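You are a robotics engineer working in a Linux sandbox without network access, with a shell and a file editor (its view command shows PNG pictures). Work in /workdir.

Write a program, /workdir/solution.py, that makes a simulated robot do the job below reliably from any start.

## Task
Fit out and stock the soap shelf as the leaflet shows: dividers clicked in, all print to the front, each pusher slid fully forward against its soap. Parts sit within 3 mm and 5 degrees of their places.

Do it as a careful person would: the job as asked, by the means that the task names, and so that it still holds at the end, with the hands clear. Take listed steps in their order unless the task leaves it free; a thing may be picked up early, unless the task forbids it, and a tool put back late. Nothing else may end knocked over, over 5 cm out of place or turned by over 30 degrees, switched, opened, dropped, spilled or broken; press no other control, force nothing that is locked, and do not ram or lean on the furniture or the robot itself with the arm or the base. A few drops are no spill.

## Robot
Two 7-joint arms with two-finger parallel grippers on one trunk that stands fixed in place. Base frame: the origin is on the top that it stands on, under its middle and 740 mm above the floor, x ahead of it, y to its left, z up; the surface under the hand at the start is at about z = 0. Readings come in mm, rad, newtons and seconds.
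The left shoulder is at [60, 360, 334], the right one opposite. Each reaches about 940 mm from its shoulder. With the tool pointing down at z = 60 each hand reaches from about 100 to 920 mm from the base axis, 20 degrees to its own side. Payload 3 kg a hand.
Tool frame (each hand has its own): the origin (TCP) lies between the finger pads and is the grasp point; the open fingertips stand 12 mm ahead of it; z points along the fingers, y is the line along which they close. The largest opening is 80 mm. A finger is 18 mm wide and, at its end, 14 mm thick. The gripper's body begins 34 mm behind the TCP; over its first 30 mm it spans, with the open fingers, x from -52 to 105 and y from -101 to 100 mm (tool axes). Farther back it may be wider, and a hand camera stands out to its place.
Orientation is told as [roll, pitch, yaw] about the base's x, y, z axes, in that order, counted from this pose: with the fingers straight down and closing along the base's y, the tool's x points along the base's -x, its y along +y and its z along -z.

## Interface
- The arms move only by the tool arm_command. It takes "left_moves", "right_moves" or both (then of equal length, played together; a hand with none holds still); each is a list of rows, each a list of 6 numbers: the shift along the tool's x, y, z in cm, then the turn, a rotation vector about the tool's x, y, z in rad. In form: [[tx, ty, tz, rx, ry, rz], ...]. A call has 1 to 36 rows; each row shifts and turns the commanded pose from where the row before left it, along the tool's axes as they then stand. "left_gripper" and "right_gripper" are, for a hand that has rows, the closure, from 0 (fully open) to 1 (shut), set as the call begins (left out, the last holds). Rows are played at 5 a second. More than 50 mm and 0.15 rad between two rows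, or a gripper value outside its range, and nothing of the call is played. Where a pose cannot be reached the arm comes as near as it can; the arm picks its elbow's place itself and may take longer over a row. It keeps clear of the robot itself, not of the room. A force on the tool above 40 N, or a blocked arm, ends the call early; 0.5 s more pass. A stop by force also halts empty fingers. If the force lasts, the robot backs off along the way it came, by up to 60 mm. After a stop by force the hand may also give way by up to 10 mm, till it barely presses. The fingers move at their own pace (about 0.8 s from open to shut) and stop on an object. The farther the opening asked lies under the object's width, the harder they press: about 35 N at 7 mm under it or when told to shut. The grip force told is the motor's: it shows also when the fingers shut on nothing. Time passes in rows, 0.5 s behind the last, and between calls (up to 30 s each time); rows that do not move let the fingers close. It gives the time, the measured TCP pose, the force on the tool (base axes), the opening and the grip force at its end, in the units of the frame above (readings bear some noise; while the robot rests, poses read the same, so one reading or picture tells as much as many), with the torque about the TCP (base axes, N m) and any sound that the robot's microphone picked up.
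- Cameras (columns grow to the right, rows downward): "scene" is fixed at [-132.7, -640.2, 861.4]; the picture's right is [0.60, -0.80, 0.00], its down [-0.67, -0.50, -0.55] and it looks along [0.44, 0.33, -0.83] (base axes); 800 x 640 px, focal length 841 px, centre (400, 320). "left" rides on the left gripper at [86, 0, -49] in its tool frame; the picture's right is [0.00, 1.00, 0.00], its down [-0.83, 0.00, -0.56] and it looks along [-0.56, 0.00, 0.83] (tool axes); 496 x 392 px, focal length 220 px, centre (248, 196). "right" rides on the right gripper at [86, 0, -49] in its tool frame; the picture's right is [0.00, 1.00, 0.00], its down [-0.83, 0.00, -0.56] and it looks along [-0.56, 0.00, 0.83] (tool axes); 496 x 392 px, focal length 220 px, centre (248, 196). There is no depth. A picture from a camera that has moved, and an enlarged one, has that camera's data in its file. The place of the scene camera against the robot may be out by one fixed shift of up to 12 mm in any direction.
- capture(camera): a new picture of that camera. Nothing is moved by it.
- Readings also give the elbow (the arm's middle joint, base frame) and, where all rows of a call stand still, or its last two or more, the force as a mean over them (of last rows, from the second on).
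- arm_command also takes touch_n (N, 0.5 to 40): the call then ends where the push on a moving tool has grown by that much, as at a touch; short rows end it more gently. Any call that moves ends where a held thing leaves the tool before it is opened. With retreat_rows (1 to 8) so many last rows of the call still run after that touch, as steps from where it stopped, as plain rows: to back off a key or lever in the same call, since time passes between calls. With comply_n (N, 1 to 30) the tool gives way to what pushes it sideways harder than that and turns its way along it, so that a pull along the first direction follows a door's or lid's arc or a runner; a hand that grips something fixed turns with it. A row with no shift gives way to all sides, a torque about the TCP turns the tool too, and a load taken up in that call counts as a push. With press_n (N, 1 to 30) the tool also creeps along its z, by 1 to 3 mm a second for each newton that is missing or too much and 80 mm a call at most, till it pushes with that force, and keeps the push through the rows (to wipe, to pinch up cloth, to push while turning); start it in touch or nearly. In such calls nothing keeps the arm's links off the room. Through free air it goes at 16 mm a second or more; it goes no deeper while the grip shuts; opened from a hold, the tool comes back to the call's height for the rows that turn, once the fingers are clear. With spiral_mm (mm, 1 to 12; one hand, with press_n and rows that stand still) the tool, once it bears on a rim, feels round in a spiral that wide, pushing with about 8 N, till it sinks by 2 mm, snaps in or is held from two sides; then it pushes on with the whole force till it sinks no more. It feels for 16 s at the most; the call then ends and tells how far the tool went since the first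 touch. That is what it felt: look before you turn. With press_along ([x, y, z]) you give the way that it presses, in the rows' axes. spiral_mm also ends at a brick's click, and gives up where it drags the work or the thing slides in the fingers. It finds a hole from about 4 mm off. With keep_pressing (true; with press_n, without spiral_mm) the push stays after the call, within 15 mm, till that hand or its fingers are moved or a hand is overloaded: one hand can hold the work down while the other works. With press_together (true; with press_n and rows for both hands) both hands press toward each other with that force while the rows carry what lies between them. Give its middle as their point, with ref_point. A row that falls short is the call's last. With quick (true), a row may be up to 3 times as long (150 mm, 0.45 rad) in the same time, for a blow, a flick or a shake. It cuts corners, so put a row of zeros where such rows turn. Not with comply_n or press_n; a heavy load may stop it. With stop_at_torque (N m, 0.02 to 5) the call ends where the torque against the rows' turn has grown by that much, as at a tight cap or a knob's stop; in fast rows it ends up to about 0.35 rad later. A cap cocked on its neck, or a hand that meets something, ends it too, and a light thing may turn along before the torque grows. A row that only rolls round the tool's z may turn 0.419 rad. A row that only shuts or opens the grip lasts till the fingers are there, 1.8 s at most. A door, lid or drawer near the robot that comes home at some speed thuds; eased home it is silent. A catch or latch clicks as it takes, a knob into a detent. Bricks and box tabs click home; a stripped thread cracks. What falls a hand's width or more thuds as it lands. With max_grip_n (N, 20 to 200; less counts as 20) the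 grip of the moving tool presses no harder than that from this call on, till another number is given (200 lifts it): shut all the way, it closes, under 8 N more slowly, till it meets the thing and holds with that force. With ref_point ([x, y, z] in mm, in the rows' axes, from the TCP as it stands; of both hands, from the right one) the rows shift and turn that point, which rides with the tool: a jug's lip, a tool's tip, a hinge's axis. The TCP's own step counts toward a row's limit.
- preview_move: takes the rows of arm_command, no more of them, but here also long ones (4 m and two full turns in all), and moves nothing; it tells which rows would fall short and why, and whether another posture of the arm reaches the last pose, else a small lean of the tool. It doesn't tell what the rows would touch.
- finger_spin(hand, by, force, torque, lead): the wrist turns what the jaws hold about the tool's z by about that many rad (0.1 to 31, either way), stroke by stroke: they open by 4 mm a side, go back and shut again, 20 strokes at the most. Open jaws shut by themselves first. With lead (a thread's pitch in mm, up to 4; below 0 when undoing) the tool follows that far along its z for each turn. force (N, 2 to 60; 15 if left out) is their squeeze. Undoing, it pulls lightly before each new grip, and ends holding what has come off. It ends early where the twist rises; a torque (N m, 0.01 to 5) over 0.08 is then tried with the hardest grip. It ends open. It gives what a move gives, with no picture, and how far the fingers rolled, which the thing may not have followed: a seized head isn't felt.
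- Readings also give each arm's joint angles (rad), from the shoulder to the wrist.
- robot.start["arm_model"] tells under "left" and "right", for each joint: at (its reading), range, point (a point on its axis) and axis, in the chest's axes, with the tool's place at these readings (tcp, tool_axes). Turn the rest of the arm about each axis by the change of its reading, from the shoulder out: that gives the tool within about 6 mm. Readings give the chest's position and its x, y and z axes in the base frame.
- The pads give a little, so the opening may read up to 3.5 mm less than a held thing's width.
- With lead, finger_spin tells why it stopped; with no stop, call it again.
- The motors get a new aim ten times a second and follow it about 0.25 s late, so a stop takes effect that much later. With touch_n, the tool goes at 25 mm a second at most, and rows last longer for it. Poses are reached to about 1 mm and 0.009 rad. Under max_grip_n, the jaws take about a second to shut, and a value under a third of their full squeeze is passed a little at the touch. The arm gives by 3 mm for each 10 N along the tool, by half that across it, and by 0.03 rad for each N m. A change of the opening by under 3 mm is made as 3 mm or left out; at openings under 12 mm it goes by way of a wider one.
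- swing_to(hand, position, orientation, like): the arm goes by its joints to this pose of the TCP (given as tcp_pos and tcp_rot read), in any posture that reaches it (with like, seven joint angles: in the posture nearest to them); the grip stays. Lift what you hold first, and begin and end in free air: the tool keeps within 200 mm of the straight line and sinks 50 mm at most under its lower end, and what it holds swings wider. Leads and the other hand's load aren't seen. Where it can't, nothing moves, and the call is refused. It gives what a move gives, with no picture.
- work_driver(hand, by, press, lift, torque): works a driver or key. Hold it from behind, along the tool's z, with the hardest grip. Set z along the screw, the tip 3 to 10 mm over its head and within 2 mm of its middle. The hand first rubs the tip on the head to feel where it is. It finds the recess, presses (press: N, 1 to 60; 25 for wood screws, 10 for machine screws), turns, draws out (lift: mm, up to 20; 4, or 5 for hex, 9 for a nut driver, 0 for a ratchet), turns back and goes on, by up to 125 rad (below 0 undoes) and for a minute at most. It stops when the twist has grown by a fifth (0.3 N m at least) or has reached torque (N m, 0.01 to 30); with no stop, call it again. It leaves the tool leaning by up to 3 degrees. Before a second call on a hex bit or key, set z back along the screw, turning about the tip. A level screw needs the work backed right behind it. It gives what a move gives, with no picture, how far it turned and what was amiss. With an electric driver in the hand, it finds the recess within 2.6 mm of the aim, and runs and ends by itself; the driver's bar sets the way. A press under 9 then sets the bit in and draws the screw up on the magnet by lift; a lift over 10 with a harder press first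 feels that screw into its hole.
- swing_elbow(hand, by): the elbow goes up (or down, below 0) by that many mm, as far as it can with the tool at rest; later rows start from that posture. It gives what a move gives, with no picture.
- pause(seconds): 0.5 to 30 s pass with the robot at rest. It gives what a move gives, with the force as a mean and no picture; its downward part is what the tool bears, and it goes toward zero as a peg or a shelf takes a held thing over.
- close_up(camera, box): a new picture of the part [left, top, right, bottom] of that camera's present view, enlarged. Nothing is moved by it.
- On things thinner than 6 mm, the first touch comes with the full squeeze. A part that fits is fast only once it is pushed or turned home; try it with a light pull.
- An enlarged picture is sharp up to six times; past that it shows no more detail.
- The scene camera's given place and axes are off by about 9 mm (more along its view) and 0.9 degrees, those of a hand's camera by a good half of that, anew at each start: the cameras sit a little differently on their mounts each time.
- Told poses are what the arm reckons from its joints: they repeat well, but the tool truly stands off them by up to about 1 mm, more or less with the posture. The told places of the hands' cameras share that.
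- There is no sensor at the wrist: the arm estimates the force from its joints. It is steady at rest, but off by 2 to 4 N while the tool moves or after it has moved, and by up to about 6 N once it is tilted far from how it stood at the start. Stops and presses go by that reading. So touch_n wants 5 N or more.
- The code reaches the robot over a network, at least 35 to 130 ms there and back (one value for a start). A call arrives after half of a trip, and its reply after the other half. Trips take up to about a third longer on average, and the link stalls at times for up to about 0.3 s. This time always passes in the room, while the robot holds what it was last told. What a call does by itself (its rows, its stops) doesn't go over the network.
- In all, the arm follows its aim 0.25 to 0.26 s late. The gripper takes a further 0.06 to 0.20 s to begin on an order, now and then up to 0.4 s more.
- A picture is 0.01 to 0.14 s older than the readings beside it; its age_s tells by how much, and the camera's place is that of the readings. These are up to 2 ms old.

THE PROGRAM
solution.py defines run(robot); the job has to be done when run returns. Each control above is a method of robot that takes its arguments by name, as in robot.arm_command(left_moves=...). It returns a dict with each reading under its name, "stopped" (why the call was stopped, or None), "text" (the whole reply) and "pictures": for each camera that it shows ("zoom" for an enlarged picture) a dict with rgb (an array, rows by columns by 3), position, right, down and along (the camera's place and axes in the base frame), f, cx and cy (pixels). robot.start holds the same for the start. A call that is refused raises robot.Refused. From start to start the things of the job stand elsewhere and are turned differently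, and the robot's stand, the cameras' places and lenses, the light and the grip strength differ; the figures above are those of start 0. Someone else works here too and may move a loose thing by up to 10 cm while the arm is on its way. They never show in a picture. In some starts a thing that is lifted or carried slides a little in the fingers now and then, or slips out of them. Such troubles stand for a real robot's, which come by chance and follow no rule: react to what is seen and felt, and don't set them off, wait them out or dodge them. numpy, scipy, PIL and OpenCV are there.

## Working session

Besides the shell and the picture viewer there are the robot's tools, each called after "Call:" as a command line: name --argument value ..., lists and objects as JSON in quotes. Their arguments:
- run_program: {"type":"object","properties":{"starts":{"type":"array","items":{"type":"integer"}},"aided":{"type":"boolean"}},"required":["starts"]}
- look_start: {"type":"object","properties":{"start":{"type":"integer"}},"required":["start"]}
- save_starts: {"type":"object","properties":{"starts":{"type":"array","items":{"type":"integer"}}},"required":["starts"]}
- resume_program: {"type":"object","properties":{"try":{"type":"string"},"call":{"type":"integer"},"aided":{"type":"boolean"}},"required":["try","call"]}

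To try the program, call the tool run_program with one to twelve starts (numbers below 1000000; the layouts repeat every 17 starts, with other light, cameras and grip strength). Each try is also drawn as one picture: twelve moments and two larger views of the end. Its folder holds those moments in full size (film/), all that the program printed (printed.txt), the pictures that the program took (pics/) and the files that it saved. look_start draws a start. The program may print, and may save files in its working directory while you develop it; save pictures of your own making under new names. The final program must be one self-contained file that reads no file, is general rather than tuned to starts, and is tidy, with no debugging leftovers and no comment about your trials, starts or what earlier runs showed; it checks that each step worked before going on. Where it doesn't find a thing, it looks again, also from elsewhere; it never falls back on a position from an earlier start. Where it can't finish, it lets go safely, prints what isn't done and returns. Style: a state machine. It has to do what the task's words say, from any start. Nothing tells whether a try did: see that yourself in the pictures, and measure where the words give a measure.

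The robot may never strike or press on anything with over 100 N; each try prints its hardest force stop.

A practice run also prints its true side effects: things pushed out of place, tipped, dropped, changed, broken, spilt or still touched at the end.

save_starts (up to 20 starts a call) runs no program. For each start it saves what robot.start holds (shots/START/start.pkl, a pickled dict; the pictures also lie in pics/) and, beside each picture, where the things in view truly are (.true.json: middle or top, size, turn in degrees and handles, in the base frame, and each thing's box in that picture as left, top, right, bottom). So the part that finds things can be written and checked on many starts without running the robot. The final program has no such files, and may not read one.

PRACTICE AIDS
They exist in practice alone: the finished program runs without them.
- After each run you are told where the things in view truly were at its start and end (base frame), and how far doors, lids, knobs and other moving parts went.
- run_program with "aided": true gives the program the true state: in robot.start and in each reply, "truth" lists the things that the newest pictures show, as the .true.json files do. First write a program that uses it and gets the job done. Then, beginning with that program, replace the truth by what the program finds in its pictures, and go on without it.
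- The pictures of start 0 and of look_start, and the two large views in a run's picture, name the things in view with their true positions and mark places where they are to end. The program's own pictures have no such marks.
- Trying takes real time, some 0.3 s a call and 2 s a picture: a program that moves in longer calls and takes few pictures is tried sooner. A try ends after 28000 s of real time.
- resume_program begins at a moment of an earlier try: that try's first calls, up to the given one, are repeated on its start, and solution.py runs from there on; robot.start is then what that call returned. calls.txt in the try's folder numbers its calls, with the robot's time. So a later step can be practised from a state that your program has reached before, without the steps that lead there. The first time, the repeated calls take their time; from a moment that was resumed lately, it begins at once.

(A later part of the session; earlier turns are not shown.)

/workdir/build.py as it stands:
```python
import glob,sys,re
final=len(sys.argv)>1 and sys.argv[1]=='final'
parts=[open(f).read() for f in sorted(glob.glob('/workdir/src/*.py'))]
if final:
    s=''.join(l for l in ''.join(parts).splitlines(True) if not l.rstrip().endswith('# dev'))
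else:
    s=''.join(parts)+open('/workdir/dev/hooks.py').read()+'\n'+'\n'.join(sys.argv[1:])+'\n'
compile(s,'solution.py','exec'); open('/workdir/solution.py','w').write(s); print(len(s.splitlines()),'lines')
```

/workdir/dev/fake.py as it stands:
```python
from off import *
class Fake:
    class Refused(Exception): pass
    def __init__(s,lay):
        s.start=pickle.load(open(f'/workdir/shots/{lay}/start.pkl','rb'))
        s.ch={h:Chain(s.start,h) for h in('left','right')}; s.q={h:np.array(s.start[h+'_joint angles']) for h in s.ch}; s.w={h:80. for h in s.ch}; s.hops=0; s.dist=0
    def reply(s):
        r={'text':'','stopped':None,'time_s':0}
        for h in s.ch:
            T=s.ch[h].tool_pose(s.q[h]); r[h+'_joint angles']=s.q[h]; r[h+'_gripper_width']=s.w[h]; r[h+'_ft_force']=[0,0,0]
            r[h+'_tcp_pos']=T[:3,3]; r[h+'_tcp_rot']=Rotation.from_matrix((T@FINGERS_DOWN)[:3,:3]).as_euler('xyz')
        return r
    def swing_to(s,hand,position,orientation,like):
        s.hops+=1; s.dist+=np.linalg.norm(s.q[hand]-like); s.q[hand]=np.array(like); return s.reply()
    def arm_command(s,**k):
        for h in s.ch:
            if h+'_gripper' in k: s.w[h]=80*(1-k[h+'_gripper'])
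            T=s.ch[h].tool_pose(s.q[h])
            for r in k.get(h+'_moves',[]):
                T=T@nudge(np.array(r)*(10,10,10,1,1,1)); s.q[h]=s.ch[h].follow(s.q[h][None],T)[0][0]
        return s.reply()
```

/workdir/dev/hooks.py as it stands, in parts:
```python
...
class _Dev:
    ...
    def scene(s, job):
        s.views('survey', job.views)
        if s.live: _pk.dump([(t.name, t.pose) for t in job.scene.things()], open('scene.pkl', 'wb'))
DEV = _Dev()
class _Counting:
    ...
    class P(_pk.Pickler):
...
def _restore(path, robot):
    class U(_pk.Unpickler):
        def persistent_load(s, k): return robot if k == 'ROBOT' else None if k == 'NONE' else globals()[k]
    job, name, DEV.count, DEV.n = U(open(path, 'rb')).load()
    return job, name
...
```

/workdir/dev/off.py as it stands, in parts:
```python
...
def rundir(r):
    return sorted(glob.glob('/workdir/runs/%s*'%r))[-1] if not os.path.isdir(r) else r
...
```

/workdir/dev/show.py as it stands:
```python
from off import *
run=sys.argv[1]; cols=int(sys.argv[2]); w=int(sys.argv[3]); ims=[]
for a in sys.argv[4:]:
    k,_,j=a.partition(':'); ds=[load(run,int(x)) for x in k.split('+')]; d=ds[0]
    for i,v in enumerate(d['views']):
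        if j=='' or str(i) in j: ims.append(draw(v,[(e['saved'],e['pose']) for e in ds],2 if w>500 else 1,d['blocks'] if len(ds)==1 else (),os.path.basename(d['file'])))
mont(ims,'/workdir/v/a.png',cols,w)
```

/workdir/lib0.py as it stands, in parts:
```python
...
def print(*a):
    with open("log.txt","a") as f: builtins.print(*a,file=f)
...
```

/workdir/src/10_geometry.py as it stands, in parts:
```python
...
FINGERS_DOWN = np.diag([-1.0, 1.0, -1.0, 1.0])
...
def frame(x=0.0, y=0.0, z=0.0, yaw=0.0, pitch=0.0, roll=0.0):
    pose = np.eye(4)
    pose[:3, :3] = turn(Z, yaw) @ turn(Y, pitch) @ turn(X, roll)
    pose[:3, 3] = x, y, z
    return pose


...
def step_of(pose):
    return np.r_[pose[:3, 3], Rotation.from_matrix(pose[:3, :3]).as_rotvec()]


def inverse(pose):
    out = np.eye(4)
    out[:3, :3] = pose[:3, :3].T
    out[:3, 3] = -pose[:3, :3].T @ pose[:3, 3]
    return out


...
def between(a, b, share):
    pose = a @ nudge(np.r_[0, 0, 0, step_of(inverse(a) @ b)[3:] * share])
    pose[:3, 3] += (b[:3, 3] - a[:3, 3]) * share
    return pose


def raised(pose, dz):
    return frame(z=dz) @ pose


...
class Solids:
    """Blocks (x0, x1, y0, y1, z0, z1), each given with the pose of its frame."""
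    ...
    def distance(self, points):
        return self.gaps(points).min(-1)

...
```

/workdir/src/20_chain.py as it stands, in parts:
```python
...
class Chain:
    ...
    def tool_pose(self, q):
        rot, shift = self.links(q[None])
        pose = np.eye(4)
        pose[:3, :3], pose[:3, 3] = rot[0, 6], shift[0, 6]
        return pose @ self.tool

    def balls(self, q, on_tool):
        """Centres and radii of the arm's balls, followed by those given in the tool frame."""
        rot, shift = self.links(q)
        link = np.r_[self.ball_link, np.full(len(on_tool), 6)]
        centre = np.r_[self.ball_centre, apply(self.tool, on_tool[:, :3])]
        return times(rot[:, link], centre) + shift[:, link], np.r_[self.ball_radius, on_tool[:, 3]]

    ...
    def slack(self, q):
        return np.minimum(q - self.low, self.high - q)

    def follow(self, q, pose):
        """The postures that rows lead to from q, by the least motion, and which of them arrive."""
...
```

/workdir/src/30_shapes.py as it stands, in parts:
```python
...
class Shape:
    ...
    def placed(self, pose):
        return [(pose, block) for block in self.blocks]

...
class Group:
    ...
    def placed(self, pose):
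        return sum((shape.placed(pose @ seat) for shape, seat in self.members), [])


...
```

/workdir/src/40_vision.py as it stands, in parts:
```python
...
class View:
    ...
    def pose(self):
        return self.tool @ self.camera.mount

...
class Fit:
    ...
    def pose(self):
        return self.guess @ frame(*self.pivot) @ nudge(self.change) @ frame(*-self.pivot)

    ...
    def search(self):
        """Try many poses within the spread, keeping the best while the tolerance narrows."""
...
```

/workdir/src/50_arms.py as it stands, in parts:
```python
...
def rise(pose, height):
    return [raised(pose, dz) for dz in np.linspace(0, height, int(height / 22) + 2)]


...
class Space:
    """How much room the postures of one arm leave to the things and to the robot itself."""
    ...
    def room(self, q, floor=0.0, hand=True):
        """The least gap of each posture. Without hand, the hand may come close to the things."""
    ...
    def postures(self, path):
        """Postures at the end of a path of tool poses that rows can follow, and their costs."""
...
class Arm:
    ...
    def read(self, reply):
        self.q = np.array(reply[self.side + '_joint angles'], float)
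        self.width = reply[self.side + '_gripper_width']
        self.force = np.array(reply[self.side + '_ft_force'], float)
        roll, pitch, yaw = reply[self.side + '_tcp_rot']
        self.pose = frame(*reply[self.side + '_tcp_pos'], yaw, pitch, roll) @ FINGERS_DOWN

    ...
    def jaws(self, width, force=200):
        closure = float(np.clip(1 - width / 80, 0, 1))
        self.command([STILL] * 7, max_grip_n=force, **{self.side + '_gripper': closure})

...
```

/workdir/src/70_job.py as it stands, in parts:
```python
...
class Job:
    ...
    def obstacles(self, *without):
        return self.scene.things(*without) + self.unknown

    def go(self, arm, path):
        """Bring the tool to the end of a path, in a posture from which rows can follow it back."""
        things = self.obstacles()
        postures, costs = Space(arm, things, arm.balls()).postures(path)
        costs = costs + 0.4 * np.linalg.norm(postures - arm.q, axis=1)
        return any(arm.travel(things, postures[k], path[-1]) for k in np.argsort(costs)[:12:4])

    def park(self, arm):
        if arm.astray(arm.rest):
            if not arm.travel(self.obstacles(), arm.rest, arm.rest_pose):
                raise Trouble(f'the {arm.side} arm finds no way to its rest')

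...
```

```bash
cd /workdir && grep -vE "glide|swing|^==|candidates|facing|found|supports" runs/017_start13/log.txt | cut -c1-150 | tail -n +16 | head -230
```

```text
   tickets [[  0.   0. 142.]
 [197.   0.   0.]
 [  0. 164.   0.]] (2, 0, 1)
  plan divider [ 335. -224.] divider left (180, 15, 0, 0) cost 1.7 0 [np.float64(121.00000086078335), np.float64(112.98995254288704)]
   fit 013 rack sup 0.95 n 1172 d [0.17 0.88 0.88] [-0.  -0.  -0.4]
   fit 014 stored divider sup 0.92 n 329 d [-1.22  0.28  0.38] [ 7.2  5.5 -3.4]
   closed 2.2 [ 1.4 -0.9  1.1] [-0.3  0.2 -0.2]
   fit 015 held divider sup 0.72 n 131 d [0.39 0.05 0.52] [ 0.5 -3.6 -2.7]
     width 2.2
   fit 016 shelf sup 0.97 n 877 d [-0.15  0.17  0.05] [ 0.4 -4.3 -1.3]
   fit 017 shelf sup 0.99 n 1148 d [-0.51 -0.12  0.04] [ 0.2 -2.2 -0.7]
   fit 018 held divider sup 0.85 n 134 d [ 0.35 -0.01  0.24] [-0.6 -2.5 -1.2]
     width 2.2
   touched divider (0, 0) [-0.32 -0.16  1.62] 15.0
   seated [-0.92  0.14  0.42] heard: snap | stopped in row 7 (left han
   fit 019 shelf sup 0.98 n 772 d [0.12 0.26 0.01] [ 0.1 -3.   0.4]
   fit 020 placed divider sup 0.95 n 353 d [0.09 0.13 3.87] [  3.5 -22.9  -2.7]
  plan divider [ 326. -189.] divider left (0, 15, 0, 0) cost 0.8 0 [np.float64(121.0), np.float64(113.0)]
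   fit 021 rack sup 0.95 n 871 d [ 0.12 -0.03  0.94] [-0.   0.  -2.3]
   fit 022 stored divider sup 0.86 n 335 d [0.32 0.29 0.48] [ 7.2 -6.   2.1]
   closed 2.2 [2.6 0.5 0.8] [-0.2 -0.7 -0.4]
   fit 023 held divider sup 0.66 n 131 d [-0.01 -0.09 -0.06] [ 2.3 -1.3 -4.5]
     width 2.2
   fit 024 shelf sup 0.97 n 373 d [ 0.7  -0.76 -0.49] [-0.6 -0.2  0.9]
   fit 025 shelf sup 0.91 n 426 d [ 0.18  0.36 -0.1 ] [-1.9  0.5 -0.3]
   fit 026 held divider sup 0.90 n 131 d [ 0.05 -0.11 -0.02] [-1.7 -1.2 -1. ]
     width 2.2
   touched divider (0, 0) [0.09 0.07 2.25] 15.0
   seated [-0.01  0.33  1.05] heard: snap | stopped in row 8 (left han
   fit 027 shelf sup 0.98 n 379 d [-0.21  0.05 -0.43] [-0.1  0.5  1.4]
   fit 028 placed divider sup 0.96 n 341 d [-0.28  0.08  3.08] [-1.3 21.8 -2.7]
  plan divider [ 317. -154.] divider left (0, 15, 0, 0) cost 0.8 0 [np.float64(121.0), np.float64(113.0)]
   fit 029 rack sup 0.98 n 605 d [-0.39 -0.24  0.98] [-0.   0.   0.3]
   fit 030 stored divider sup 0.91 n 332 d [ 1.51 -0.02  0.53] [-1.8 -2.3  0.1]
   closed 2.2 [1.6 0.  1.1] [ 0.5 -0.3  0.2]
   fit 031 held divider sup 0.87 n 134 d [-0.44 -0.15 -0.01] [ 2.3  0.3 -4.5]
     width 2.2
   fit 032 shelf sup 0.97 n 351 d [ 0.47  0.3  -0.24] [-0.8  0.  -1. ]
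   fit 033 shelf sup 0.89 n 388 d [-0.05 -0.17 -0.05] [0.3 1.8 0.7]
   fit 034 held divider sup 0.93 n 138 d [-0.69 -0.18 -0.04] [-1.5  0.6 -2.4]
     width 2.2
   touched divider (0, 0) [ 0.31 -0.18  1.79] 15.0
   seated [0.61 0.22 0.69] heard: snap | stopped in row 9 (left han
   fit 035 shelf sup 0.98 n 362 d [-0.32 -0.14 -0.34] [-0.3 -0.2 -0.4]
   fit 036 placed divider sup 0.96 n 345 d [-0.04  0.04  2.49] [-4.6  8.2 -1.1]
  plan divider [ 308. -119.] divider left (0, 21, 0, 0) cost 0.0 0 [np.float64(121.0), np.float64(113.0)]
   fit 037 rack sup 0.92 n 326 d [ 0.33 -0.25  0.53] [ 0. -0.  0.]
   fit 038 stored divider sup 0.91 n 326 d [0.81 0.37 0.44] [-3.9  1.9 -0.8]
   closed 2.6 [1.3 0.2 1.4] [-0.2 -0.1  0.5]
   fit 039 held divider sup 0.63 n 129 d [-0.25 -0.11  0.11] [ 1.7  0.3 -1.3]
     width 2.6
   fit 040 shelf sup 0.96 n 236 d [-0.02 -0.21 -0.54] [-0.6 -0.1 -0.8]
   fit 041 shelf sup 0.85 n 166 d [ 0.22  0.16 -0.15] [-0.   0.2  1.3]
   fit 042 held divider sup 0.80 n 125 d [-0.36 -0.08  0.09] [2.  0.2 1.1]
     width 2.6
   touched divider (0, 0) [ 0.39 -0.09  1.89] 15.0
   seated [0.2  0.21 0.79] heard: snap | stopped in row 10 (left ha
   fit 043 shelf sup 0.94 n 221 d [-0.5   0.44 -0.38] [-0.   0.9 -2.5]
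   fit 044 placed divider sup 0.93 n 343 d [-0.2  -0.26  2.87] [-3.2 12.1 -0.1]
  plan front stop [ 364. -343.] front stop left (90, 15, 0, 0) cost 2.1 0 [np.float64(121.0000000189843), np.float64(113.0)]
   fit 045 holder sup 0.87 n 1135 d [-0.25  1.85  0.55] [-0.   0.  11.3]
   fit 046 stored front stop sup 0.98 n 205 d [0.33 0.75 0.17] [-3.5 -1.4 -2.9]
   closed 2.6 [ 1.2 -0.3 -0.8] [ 0.2 -0.  -0.7]
   fit 047 held front stop sup 0.83 n 262 d [ 0.27 -0.07  0.26] [ -0.1   0.4 -13. ]
     width 2.6
   fit 048 shelf sup 0.94 n 437 d [-1.01 -0.12 -0.09] [-1.1  1.1 -1.2]
   fit 049 shelf sup 0.94 n 483 d [ 0.03  0.04 -0.23] [-1.2 -0.3 -0.8]
   fit 050 held front stop sup 0.85 n 173 d [ 0.19 -0.07  0.11] [ 0.2  9.5 -4.7]
     width 2.6
   touched front stop (0, 0) [-0.34  0.34 12.7 ] 15.0
   complied [-0.13  0.21  6.3 ]
   seated [0.07 0.52 0.9 ] stopped in row 6 (left hand): the force 
   fit 051 shelf sup 0.91 n 194 d [-0.11  0.12 -0.99] [-0.5 -0.8 -0.7]
   fit 052 placed front stop sup 0.82 n 182 d [2.16 0.02 1.57] [-2.8 -2.3 -8. ]
  plan front stop [ 403. -335.] front stop left (90, 15, 0, 0) cost 1.5 0 [np.float64(121.0), np.float64(113.0)]
   fit 053 holder sup 0.85 n 937 d [ 0.41 -0.08  0.87] [-0.   0.   1.9]
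   fit 054 stored front stop sup 0.93 n 204 d [-0.13  0.97  0.25] [-13.5   3.1  -2.7]
   closed 2.6 [ 1.5 -0.2  1.8] [-0.2  0.5 -0.5]
   fit 055 held front stop sup 0.83 n 262 d [ 0.27 -0.23  0.13] [  0.   -1.6 -13.4]
     width 2.6
   fit 056 shelf sup 0.99 n 592 d [ 0.66 -0.29  0.11] [-2.3 -0.1  2.1]
   fit 057 shelf sup 0.97 n 664 d [ 0.13  0.31 -0.07] [-2.8  0.1 -0.1]
   fit 058 held front stop sup 0.85 n 172 d [ 0.18 -0.03  0.39] [ 0.2 10.  -4.3]
     width 2.6
   touched front stop (0, 0) [-0.53  0.23 12.61] 15.0
   complied [-0.48  0.36 12.11]
   touched front stop (0, 2.5) [0.08 1.68 0.22] 15.0
   seated [0.08 1.68 0.22] stopped in row 11 (left hand): the force
   fit 059 shelf sup 0.96 n 206 d [-0.22 -0.6  -0.36] [-0.1  0.1 -0.4]
   fit 060 placed front stop sup 0.82 n 186 d [ 0.9   1.04 -0.65] [-12.   -1.3  -8.9]
  plan front stop [ 443. -328.] front stop right (-90, 15, 36, 0) cost 4.2 0 [np.float64(121.0), np.float64(113.0)]
   fit 061 holder sup 0.92 n 715 d [-0.46 -0.48  0.94] [-0.   0.  -1.8]
   fit 062 stored front stop sup 0.93 n 210 d [-0.21 -0.11  0.32] [11.  10.6 -5.9]
   closed 2.9 [4.1 1.6 2.5] [ 0.3 -0.5 -0.3]
   fit 063 held front stop sup 0.77 n 290 d [-0.11 -0.32  0.28] [-0.6 -8.3 -2.2]
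     width 2.9
   fit 064 shelf sup 0.92 n 662 d [-0.28 -0.2  -0.25] [-0.8  0.5  2.4]
   fit 065 shelf sup 0.92 n 717 d [0.22 0.04 0.28] [-0.2  1.3  0.2]
   fit 066 held front stop sup 0.90 n 290 d [-0.16 -0.14  0.43] [ 0.2 -9.3 -1.9]
     width 2.9
   touched front stop (0, 0) [-0.29 -0.03 -0.03] 15.0
   seated [-0.29 -0.03 -0.03] stopped in row 10 (right hand): the forc
   fit 067 shelf sup 0.90 n 174 d [-0.48 -0.05 -0.38] [ 0.1 -0.1  0. ]
   fit 068 placed front stop sup 0.84 n 221 d [-0.45 -0.35  3.21] [-21.   12.3  -7. ]
  plan ocean soap [432. 467.] first ocean soap left (-90, 24, 0, 0) cost 0.4 0 [np.float64(125.00000000002649), np.float64(108.0)]
   fit 069 ocean soap sup 0.94 n 196 d [-0.25  0.44 -1.31] [ 0.  -0.   3.2]
   fit 070 stored ocean soap sup 0.81 n 194 d [-0.05 -0.17  0.95] [11.  -0.3 -5.2]
   closed 31.9 [ 1.7  0.1 -0.5] [-0.1  0.5  0.3]
   fit 071 held ocean soap sup 1.00 n 142 d [-0.29 -0.67  1.01] [3.6 3.7 1.5]
     width 31.9
   fit 072 shelf sup 0.95 n 393 d [ 0.72  0.34 -0.23] [ 1.7  0.1 -0.8]
   fit 073 shelf sup 0.96 n 458 d [-0.   -0.1  -0.01] [ 1.3 -0.6 -0.6]
   fit 074 held ocean soap sup 0.98 n 142 d [-0.24 -0.53  1.05] [6.3 1.7 1. ]
     width 31.9
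   touched ocean soap (0, 0) [ 0.05 -0.9  -1.53] 47.0
   seated [ 0.05 -0.9  -1.53] stopped in row 16 (left hand): the force
   fit 075 shelf sup 0.99 n 156 d [ 0.01  0.25 -0.09] [0.4 0.  0.3]
   fit 076 placed ocean soap sup 0.93 n 144 d [-0.34 -0.58 -1.08] [2.1 1.6 6.4]
  plan lemon soap [242. 313.] first lemon soap right (-90, 24, -24, 0) cost 3.0 0 [np.float64(125.00000000001774), np.float64(108.0)]
   fit 077 lemon soap sup 0.97 n 196 d [ 1.31 -0.7  -0.37] [  0.    0.  -24.4]
   fit 078 stored lemon soap sup 0.95 n 194 d [-0.31 -0.19  0.8 ] [ 8.3  0.9 -4.2]
   closed 31.9 [1.5 2.4 2.3] [ 0.7 -0.1 -0.1]
   fit 079 held lemon soap sup 0.88 n 122 d [-0.18 -0.08  0.94] [ 0.8 -2.5  0.1]
     width 31.9
   fit 080 shelf sup 0.98 n 344 d [-0.09  0.64 -0.09] [ 0.3 -0.9  0.1]
   fit 081 shelf sup 0.99 n 515 d [-0.26 -0.05 -0.02] [ 0.6 -2.4 -0.1]
   fit 082 held lemon soap sup 0.95 n 119 d [-0.17  0.2   1.01] [ 1.7 -5.2 -0.1]
     width 31.9
   touched lemon soap (0, 0) [-1.11 -0.08 -0.73] 47.0
   seated [-1.11 -0.08 -0.73] stopped in row 15 (right hand): the forc
   fit 083 shelf sup 0.99 n 272 d [ 0.15  0.07 -0.15] [ 0.1 -0.2  1.1]
   fit 084 placed lemon soap sup 0.99 n 138 d [-0.86 -0.21 -0.44] [-6.1 -2.8 -5.6]
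  plan rose soap [270. 407.] first rose soap right (-90, 24, 24, 0) cost 4.2 0 [np.float64(124.99999999998131), np.float64(108.0)]
   fit 085 rose soap sup 0.95 n 197 d [-0.55  0.03 -1.35] [-0.   0.   8.2]
   fit 086 stored rose soap sup 0.88 n 196 d [-0.19  0.21  0.12] [ 4.5 -2.8 -7.7]
   closed 31.9 [1.5 1.2 2.4] [ 0.1 -0.1 -0.4]
   fit 087 held rose soap sup 1.00 n 174 d [-0.25 -0.25  1.39] [0.9 2.4 1.6]
     width 31.9
   fit 088 shelf sup 0.92 n 305 d [-0.69 -0.9  -0.19] [ 0.8 -0.4  0.5]
   fit 089 shelf sup 0.96 n 430 d [-0.32 -0.05 -0.11] [-1.4 -1.  -2.6]
   fit 090 held rose soap sup 0.90 n 173 d [-0.36  0.02  0.62] [-0.4 -0.2  1. ]
     width 31.9
   touched rose soap (0, 0) [-0.9   0.36 -1.78] 47.0
   seated [-0.9   0.36 -1.78] stopped in row 15 (right hand): the forc
   fit 091 shelf sup 0.96 n 203 d [ 0.28 -0.03  0.16] [0.3 0.5 2. ]
   fit 092 placed rose soap sup 0.93 n 158 d [-1.41  0.1  -1.15] [-3.9 -1.3  0.5]
  plan lemon soap [389. 246.] second lemon soap right (90, 17, 0, 0) cost 0.9 0 [np.float64(125.0000000000667), np.float64(108.0)]
   fit 093 lemon soap sup 0.98 n 196 d [-0.94 -0.64 -0.66] [ 0.   0.  -3.5]
   fit 094 stored lemon soap sup 0.97 n 194 d [0.23 0.29 0.6 ] [4.1 1.  1.5]
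   closed 31.7 [-0.3  1.2  0.9] [-0.5  0.  -0.2]
   fit 095 held lemon soap sup 0.87 n 185 d [0.15 0.31 0.67] [ 2.5 -0.3 -0. ]
     width 31.7
   fit 096 shelf sup 0.96 n 492 d [0.39 0.64 0.08] [-0.8 -0.5 -1.3]
   fit 097 shelf sup 0.86 n 184 d [ 0.39 -0.23 -0.  ] [-0.   0.8  1.7]
   fit 098 held lemon soap sup 0.94 n 185 d [ 0.18 -0.37  0.58] [-4.8  0.3 -2.6]
     width 31.7
   touched lemon soap (0, 0) [ 0.37  0.76 -0.95] 47.0
   seated [ 0.37  0.76 -0.95] stopped in row 14 (right hand): the forc
   fit 099 shelf sup 0.92 n 28 d [ 0.29 -0.15 -0.17] [-0.5  0.2  4.4]
   fit 100 placed lemon soap sup 0.96 n 144 d [-0.02  0.45 -0.57] [ 2.3  1.1 -9.5]
  plan ocean soap [165. 220.] second ocean soap right (-90, 17, -12, 0) cost 4.5 0 [np.float64(124.99999999999997), np.float64(108.0)]
```

```bash
cd /workdir && tail -8 runs/017_start13/log.txt | cut -c1-220; ls runs/017_start13/s04*; cat > dev/snap.py <<'EOF'
from fake import *
def snap(run,name):
    f=sorted(glob.glob(rundir(run)+'/s*%s*.pkl'%name))[-1]; lay=int(rundir(run).split('start')[-1])%17
    r=Fake(lay); job,st=_restore(f,r) if '_restore' in globals() else sys.modules['off']._restore(f,r)
    r.ch={a.side:a.chain for a in job.arms}
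    for a in job.arms: r.q[a.side]=a.q.copy(); r.w[a.side]=a.width
    return job
EOF
cd dev && cat > t13.py <<'EOF'
from snap import *
job=snap('017','approach'); P=job.plan; arm=P.arm
print(arm.q,arm.other.q,arm.other.rest)
job.park(arm.other); arm.jaws(P.grip.wide)
things=job.obstacles(); sp=Space(arm,things,arm.balls())
path=rise(P.part.pose@P.grip.tool,P.lifts[0])
q,c=sp.postures(path); print(len(q),c.min() if len(c) else None); print(q[np.argsort(c)[:12:4]], sp.room(q[np.argsort(c)[:12:4]]))
t=time.time(); print(job.go(arm,path),time.time()-t)
EOF
python3 t13.py; python3 show.py 017 3 500 45 53 61 52 60 68
```

```text
refused it found no way there; nothing moved [ 1.18  0.29 -0.15  2.15 -0.18  0.99  0.12] [ 1.42  0.2  -0.03  2.22 -0.05  0.51  0.18]
refused it found no way there; nothing moved [ 1.35  0.18 -0.37  2.33 -0.17  0.58  0.16] [ 1.42  0.2  -0.03  2.22 -0.05  0.51  0.18]
refused it found no way there; nothing moved [ 1.39  0.19 -0.01  2.3  -0.28  0.36  0.37] [ 1.42  0.2  -0.03  2.22 -0.05  0.51  0.18]
refused it found no way there; nothing moved [ 1.39  0.19 -0.01  2.3  -0.28  0.36  0.37] [ 1.2   0.2   0.19  2.22 -0.13  0.51  0.24]
    swing r [177. 160. 224.] [ 1.48  0.04 -0.13  2.39 -0.07  0.53  0.14] dq 0.17  
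refused it found no way there; nothing moved [ 1.32  0.04  0.04  2.39 -0.09  0.53  0.15] [ 1.64  0.21 -0.24  2.22  0.03  0.51  0.13]
    swing r [180. 146. 212.] [ 1.62  0.05 -0.3   2.39  0.18  0.59  0.16] dq 0.06  
refused it found no way there; nothing moved [ 1.56  0.05 -0.24  2.39  0.18  0.59  0.17] [ 1.64  0.21 -0.24  2.22  0.03  0.51  0.13]
runs/017_start13/s0400_carry.pkl
runs/017_start13/s0402_insert.pkl
runs/017_start13/s0410_release.pkl
runs/017_start13/s0414_approach.pkl
runs/017_start13/s0414_choose.pkl
runs/017_start13/s0414_next_step.pkl
[ 0.86  0.07  0.09  2.37 -0.01  0.7  -0.61] [-0.89 -0.72 -0.    2.48  0.    1.39  0.01] [-0.89 -0.72  0.    2.47  0.    1.39  0.01]
49 1.6617793229504738
[[ 1.42  0.2  -0.03  2.22 -0.05  0.51  0.18]
 [ 1.28  0.2   0.12  2.22 -0.11  0.51  0.22]
 [ 1.13  0.21  0.26  2.22 -0.16  0.52  0.26]] [13.56 13.56 13.56]
True 0.020366668701171875
```

View /workdir/v/a.png

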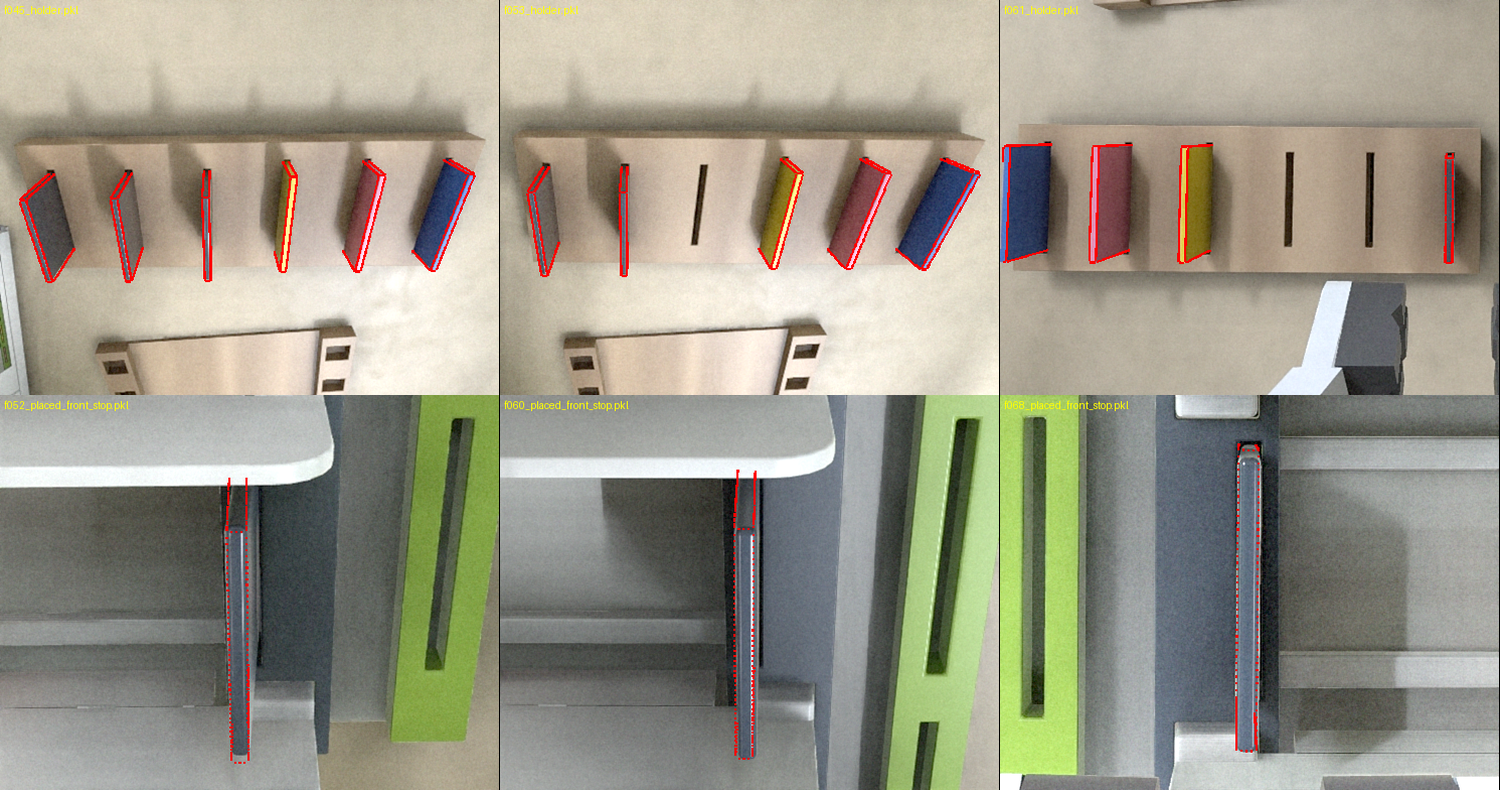

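```bash
cd /workdir && cat > dev/x2.py <<'EOF'
def margins(job, arm, q):
    c, r = arm.chain.balls(q[None], arm.balls()); c = c[0]; out = []
    for t in job.scene.fixtures:
        d = Solids(t.shape.placed(t.pose)).distance(c) - r; d[:4] = 999
        if d.min() < 90: out.append('%s:%.0f(b%d)' % (t.name, d.min(), d.argmin()))
    oc, orad = arm.other.chain.balls(arm.other.q[None], arm.other.balls())
    d = cdist(c, oc[0]) - r[:, None] - orad
    if d.min() < 90: out.append('other:%.0f%s' % (d.min(), tuple(map(int, np.unravel_index(d.argmin(), d.shape)))))
    return ' '.join(out)
def probe_test(job):
    log = DEV.log; DEV.log = lambda *a: None
    for arm in job.arms: job.park(arm)
    arm = job.arms[1]
    for yaw, z, target in DEV.opts['cases']:
        p0 = frame(330, 100 if target[1] > 0 else -150 if target[1] < 0 else 0, 260, yaw) @ FINGERS_DOWN
        if not job.go(arm, [p0]): log('no go', yaw); continue
        poses = [arm.pose, raised(arm.pose, z - 260)]
        end = frame(*target, z, yaw) @ FINGERS_DOWN
        poses += [between(poses[1], end, k / 34) for k in range(1, 35)]
        rows = [(step_of(inverse(a) @ b) * (0.1, 0.1, 0.1, 1, 1, 1)).tolist() for a, b in zip(poses, poses[1:])]
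        r = arm.robot.preview_move(right_moves=rows)
        text = r['text']; import re
        m = re.search(r'rows? (\d+)', text)
        info = ''
        if m:
            k = int(m.group(1)); q = arm.q[None]
            for p in [between(poses[0], poses[1], s) for s in (.25, .5, .75)] + poses[1:k]: q, _ = arm.chain.follow(q, p)
            info = '%s %s slack %.2f' % (poses[k - 1][:3, 3].round(), margins(job, arm, q[0]), arm.chain.slack(q).min())
        log(yaw, z, target, info, '||', text[:260].replace('\n', ' '))
EOF
python3 build.py "$(cat dev/x2.py)" "DEV.opts=dict(resume='/workdir/runs/017_start13/s0414_choose.pkl',script=probe_test,cases=[(y,z,t) for y in (0,1.57,2.8) for t in ((60,360),(0,0),(60,-360)) for z in (70,200)])"; cd dev; cat > t13.py <<'EOF'
from snap import *
exec(open('x2.py').read())
job=snap('017','approach'); arm=job.plan.arm
for q in ([1.42,0.2,-0.03,2.22,-0.05,0.51,0.18],[1.56,0.05,-0.24,2.39,0.18,0.59,0.17],[1.39,0.19,-0.01,2.3,-0.28,0.36,0.37],[ 1.35,0.18,-0.37,2.33,-0.17,0.58,0.16]):
    print(arm.chain.tool_pose(np.array(q))[:3,3],margins(job,arm,np.array(q)))
EOF
python3 t13.py
```

```text
1685 lines
[167.43 218.82 209.58] boom:72(b11) arm base:51(b21) other:17(21, 0)
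[183.07 145.42 210.49] other:59(21, 0)
[168.08 212.49 200.13] boom:63(b11) arm base:57(b21) other:28(21, 1)
[368.2   73.9  174.06] 
```

Call:
resume_program --try "017_start13" --call 414

```text
start 13: the program ran to its end; ended at 644 s after 40 calls; force stops 0; side effects: none; picture: runs/018_start13/film.png
truly, at the start (base frame, mm): front stop middle [364.0, -342.0, 27.0], turned -81.0 degrees; rose soap ticket middle [285.0, -355.0, 21.0], turned -81.0 degrees; rose soap box middle [56.0, 208.0, 44.0], turned -166.0 degrees; rose soap box middle [269.0, 407.0, 44.0], turned -32.0 degrees; front stop middle [404.0, -335.0, 27.0], turned -81.0 degrees; lemon soap ticket middle [325.0, -348.0, 21.0], turned -81.0 degrees; lemon soap box middle [388.0, 246.0, 44.0], turned -172.0 degrees; lemon soap box middle [241.0, 312.0, 44.0], turned 116.0 degrees; front stop middle [443.0, -328.0, 27.0], turned -81.0 degrees; ocean soap ticket middle [246.0, -361.0, 21.0], turned -81.0 degrees; ocean soap box middle [164.0, 219.0, 44.0], turned 73.0 degrees; ocean soap box middle [431.0, 468.0, 44.0], turned -39.0 degrees; offer sign middle [583.0, 295.0, 82.0], turned -74.0 degrees; divider middle [307.0, -119.0, 30.0], turned -75.0 degrees; divider middle [316.0, -154.0, 30.0], turned -75.0 degrees; divider middle [326.0, -189.0, 30.0], turned -75.0 degrees
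truly, at the end (base frame, mm): front stop middle [272.0, 116.0, 35.0], turned -91.0 degrees; rose soap ticket middle [285.0, -355.0, 21.0], turned -81.0 degrees; rose soap box middle [56.0, 208.0, 44.0], turned -166.0 degrees; rose soap box middle [296.0, 117.0, 60.0], turned -90.0 degrees; front stop middle [273.0, 51.0, 35.0], turned -90.0 degrees; lemon soap ticket middle [324.0, -348.0, 21.0], turned -81.0 degrees; lemon soap box middle [355.0, 49.0, 60.0], turned -90.0 degrees; lemon soap box middle [297.0, 53.0, 60.0], turned -90.0 degrees; front stop middle [273.0, -16.0, 35.0], turned -90.0 degrees; ocean soap ticket middle [245.0, -361.0, 21.0], turned -81.0 degrees; ocean soap box middle [164.0, 219.0, 44.0], turned 73.0 degrees; ocean soap box middle [297.0, -16.0, 60.0], turned -90.0 degrees; offer sign middle [583.0, 295.0, 82.0], turned -74.0 degrees; divider middle [349.0, -49.0, 38.0], turned -90.0 degrees; divider middle [349.0, 17.0, 38.0], turned -90.0 degrees; divider middle [349.0, 83.0, 38.0], turned -90.0 degrees
```

```bash
cd /workdir && cut -c1-380 runs/018_start13/log.txt
```

```text
0 70 (60, 360) [194. 230.  70.] arm base:41(b22) other:9(14, 0) slack 0.40 || right hand would fall short: row 19, 20, 21, 22, 23, 24, 25, 26, 27, 28, 29, 30, 31, 32, 33, 34, 35 (row 19: the arm would meet the other arm; short by 14.0 mm and 0.0 rad; no clear posture reaches the last pose from here)
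0 200 (60, 360) [203. 222. 200.] arm base:55(b22) other:22(16, 0) slack 0.53 || right hand would fall short: row 18, 19, 20, 21, 22, 23, 24, 25, 26, 27, 28, 29, 30, 31, 32, 33, 34, 35 (row 18: the arm would meet the other arm; short by 11.0 mm and 0.0 rad; no clear posture reaches the last pose from here)
0 70 (0, 0) [126.  -0.  70.] post:1(b22) boom:-6(b22) slack 0.22 || right hand would fall short: row 23, 24, 25, 26, 27, 28, 29, 30, 31, 32, 33, 34, 35 (row 23: the arm would meet the robot's body; short by 4.0 mm and 0.0 rad; no clear posture reaches the last pose from here)
0 200 (0, 0) [ 97.  -0. 200.] post:83(b26) boom:-5(b22) slack 0.23 || right hand would fall short: row 26, 27, 28, 29, 30, 31, 32, 33, 34, 35 (row 26: the arm would meet the robot's body; short by 4.0 mm and 0.0 rad; no clear posture reaches the last pose from here)
0 70 (60, -360) [ 251. -212.   70.] arm base:32(b13) slack -0.15 || right hand would fall short: row 12, 13, 14, 15, 16, 17, 18, 19, 20, 21, 22, 23, 24, 25, 26, 27, 28, 29, 30, 31, 32, 33, 34, 35 (row 12: joint 4 at its end (1 is at the shoulder); short by 13.0 mm and 0.0 rad; no clear posture reaches the last pose from here)
0 200 (60, -360) [ 251. -212.  200.] arm base:75(b22) slack -0.13 || right hand would fall short: row 12, 13, 14, 15, 16, 17, 18, 19, 20, 21, 22, 23, 24, 25, 26, 27, 28, 29, 30, 31, 32, 33, 34, 35 (row 12: joint 2, 4 at its end (1 is at the shoulder); short by 12.0 mm and 0.0 rad; no clear posture reaches the last pose from her
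1.57 70 (60, 360) [195. 230.  70.] arm base:40(b21) other:10(14, 0) slack 1.04 || right hand would fall short: row 19, 20, 21, 22, 23, 24, 25, 26, 27, 28, 29, 30, 31, 32, 33, 34, 35 (row 19: the arm would meet the other arm; short by 14.0 mm and 0.0 rad; no clear posture reaches the last pose from here)
1.57 200 (60, 360) [203. 222. 200.] arm base:55(b21) other:22(16, 0) slack 1.02 || right hand would fall short: row 18, 19, 20, 21, 22, 23, 24, 25, 26, 27, 28, 29, 30, 31, 32, 33, 34, 35 (row 18: the arm would meet the other arm; short by 12.0 mm and 0.0 rad; no clear posture reaches the last pose from here)
1.57 70 (0, 0) [116.   0.  70.] post:-15(b27) boom:2(b21) slack 0.22 || right hand would fall short: row 24, 25, 26, 27, 28, 29, 30, 31, 32, 33, 34, 35 (row 24: the arm would meet the robot's body; short by 10.0 mm and 0.0 rad; no clear posture reaches the last pose from here)
1.57 200 (0, 0) [ 87.   0. 200.] post:81(b26) boom:3(b21) slack 0.22 || right hand would fall short: row 27, 28, 29, 30, 31, 32, 33, 34, 35 (row 27: the arm would meet the robot's body; short by 11.0 mm and 0.0 rad; no clear posture reaches the last pose from here)
1.57 70 (60, -360) [ 250. -212.   70.] arm base:32(b13) slack -0.15 || right hand would fall short: row 12, 13, 14, 15, 16, 17, 18, 19, 20, 21, 22, 23, 24, 25, 26, 27, 28, 29, 30, 31, 32, 33, 34, 35 (row 12: joint 4 at its end (1 is at the shoulder); short by 12.0 mm and 0.0 rad; no clear posture reaches the last pose from here)
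1.57 200 (60, -360) [ 251. -212.  200.] arm base:82(b21) slack -0.13 || right hand would fall short: row 12, 13, 14, 15, 16, 17, 18, 19, 20, 21, 22, 23, 24, 25, 26, 27, 28, 29, 30, 31, 32, 33, 34, 35 (row 12: joint 2, 4 at its end (1 is at the shoulder); short by 12.0 mm and 0.0 rad; no clear posture reaches the last pose from her
2.8 70 (60, 360) [195. 230.  70.] arm base:50(b24) other:10(14, 0) slack 1.04 || right hand would fall short: row 19, 20, 21, 22, 23, 24, 25, 26, 27, 28, 29, 30, 31, 32, 33, 34, 35 (row 19: the arm would meet the other arm; short by 13.0 mm and 0.0 rad; no clear posture reaches the last pose from here)
2.8 200 (60, 360) [203. 223. 200.] arm base:67(b24) other:12(25, 0) slack 1.02 || right hand would fall short: row 18, 19, 20, 21, 22, 23, 24, 25, 26, 27, 28, 29, 30, 31, 32, 33, 34, 35 (row 18: the arm would meet the other arm; short by 13.0 mm and 0.0 rad; no clear posture reaches the last pose from here)
2.8 70 (0, 0) [68.  0. 70.] post:-9(b27) boom:0(b24) slack 0.20 || right hand would fall short: row 29, 30, 31, 32, 33, 34, 35 (row 29: the arm would meet the robot's body; short by 12.0 mm and 0.0 rad; no clear posture reaches the last pose from here)
2.8 200 (0, 0) [ 39.   0. 200.] post:81(b26) boom:1(b24) slack 0.22 || right hand would fall short: row 32, 33, 34, 35 (row 32: the arm would meet the robot's body; short by 12.0 mm and 0.0 rad; no clear posture reaches the last pose from here)
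2.8 70 (60, -360) [ 259. -206.   70.] arm base:42(b13) slack -0.12 || right hand would fall short: row 11, 12, 13, 14, 15, 16, 17, 18, 19, 20, 21, 22, 23, 24, 25, 26, 27, 28, 29, 30, 31, 32, 33, 34, 35 (row 11: joint 4 at its end (1 is at the shoulder); short by 3.0 mm and 0.0 rad; no clear posture reaches the last pose from her
2.8 200 (60, -360) [ 251. -212.  200.] arm base:84(b21) slack -0.13 || right hand would fall short: row 12, 13, 14, 15, 16, 17, 18, 19, 20, 21, 22, 23, 24, 25, 26, 27, 28, 29, 30, 31, 32, 33, 34, 35 (row 12: joint 2, 4 at its end (1 is at the shoulder); short by 12.0 mm and 0.0 rad; no clear posture reaches the last pose from her
```

```bash
cd /workdir/dev && cat > t13.py <<'EOF'
from snap import *
job=snap('017','approach')
for arm in job.arms:
  print(arm.chain.low,arm.chain.high)
  for b in (-0.4,0,0.4,0.8,1.2,1.6):
    q=np.array([b,-0.35,-1.15-b,2.15,0,1.1,0.0]); T=arm.chain.tool_pose(q); c,r=arm.chain.balls(q[None],arm.balls())
    print(b,T[:3,3].round(),T[:3,2].round(2),'low',(c[0,4:,2]-r[4:]).min().round(),'ymax',(abs(c[0,:,1])+r).max().round(),'xmin',(c[0,:,0]-r).min().round(),'elbow',c[0,7].round())
EOF
python3 t13.py
```

```text
[-2.86 -1.73 -2.86  0.1  -2.86 -0.58 -3.65] [2.86 1.73 2.86 3.04 2.86 3.12 2.08]
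-0.4 [262. 826. 425.] [ 0.27  0.04 -0.96] low 405.0 ymax 886.0 xmin -120.0 elbow [ 39. 368. 664.]
0 [271. 829. 368.] [ 0.3  -0.1  -0.95] low 346.0 ymax 903.0 xmin -126.0 elbow [ 30. 413. 660.]
0.4 [282. 824. 300.] [ 0.27 -0.23 -0.93] low 277.0 ymax 930.0 xmin -115.0 elbow [ 41. 456. 650.]
0.8 [288. 811. 231.] [ 0.19 -0.34 -0.92] low 208.0 ymax 943.0 xmin -91.0 elbow [ 68. 491. 638.]
1.2 [283. 796. 172.] [ 0.08 -0.41 -0.91] low 152.0 ymax 945.0 xmin -65.0 elbow [105. 513. 624.]
1.6 [269. 787. 133.] [-0.05 -0.43 -0.9 ] low 116.0 ymax 941.0 xmin -70.0 elbow [147. 518. 612.]
[-2.86 -1.73 -2.86  0.1  -2.86 -0.58 -3.65] [2.86 1.73 2.86 3.04 2.86 3.12 2.08]
-0.4 [ 262. -826.  425.] [ 0.27 -0.04 -0.96] low 405.0 ymax 888.0 xmin -120.0 elbow [ -58. -415.  639.]
0 [ 271. -829.  368.] [ 0.3   0.1  -0.95] low 346.0 ymax 909.0 xmin -126.0 elbow [ -64. -458.  625.]
0.4 [ 282. -824.  300.] [ 0.27  0.23 -0.93] low 277.0 ymax 930.0 xmin -115.0 elbow [ -53. -499.  613.]
0.8 [ 288. -811.  231.] [ 0.19  0.34 -0.92] low 208.0 ymax 943.0 xmin -91.0 elbow [ -29. -532.  603.]
1.2 [ 283. -796.  172.] [ 0.08  0.41 -0.91] low 152.0 ymax 945.0 xmin -65.0 elbow [   6. -553.  598.]
1.6 [ 269. -787.  133.] [-0.05  0.43 -0.9 ] low 116.0 ymax 941.0 xmin -70.0 elbow [  46. -560.  597.]
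```

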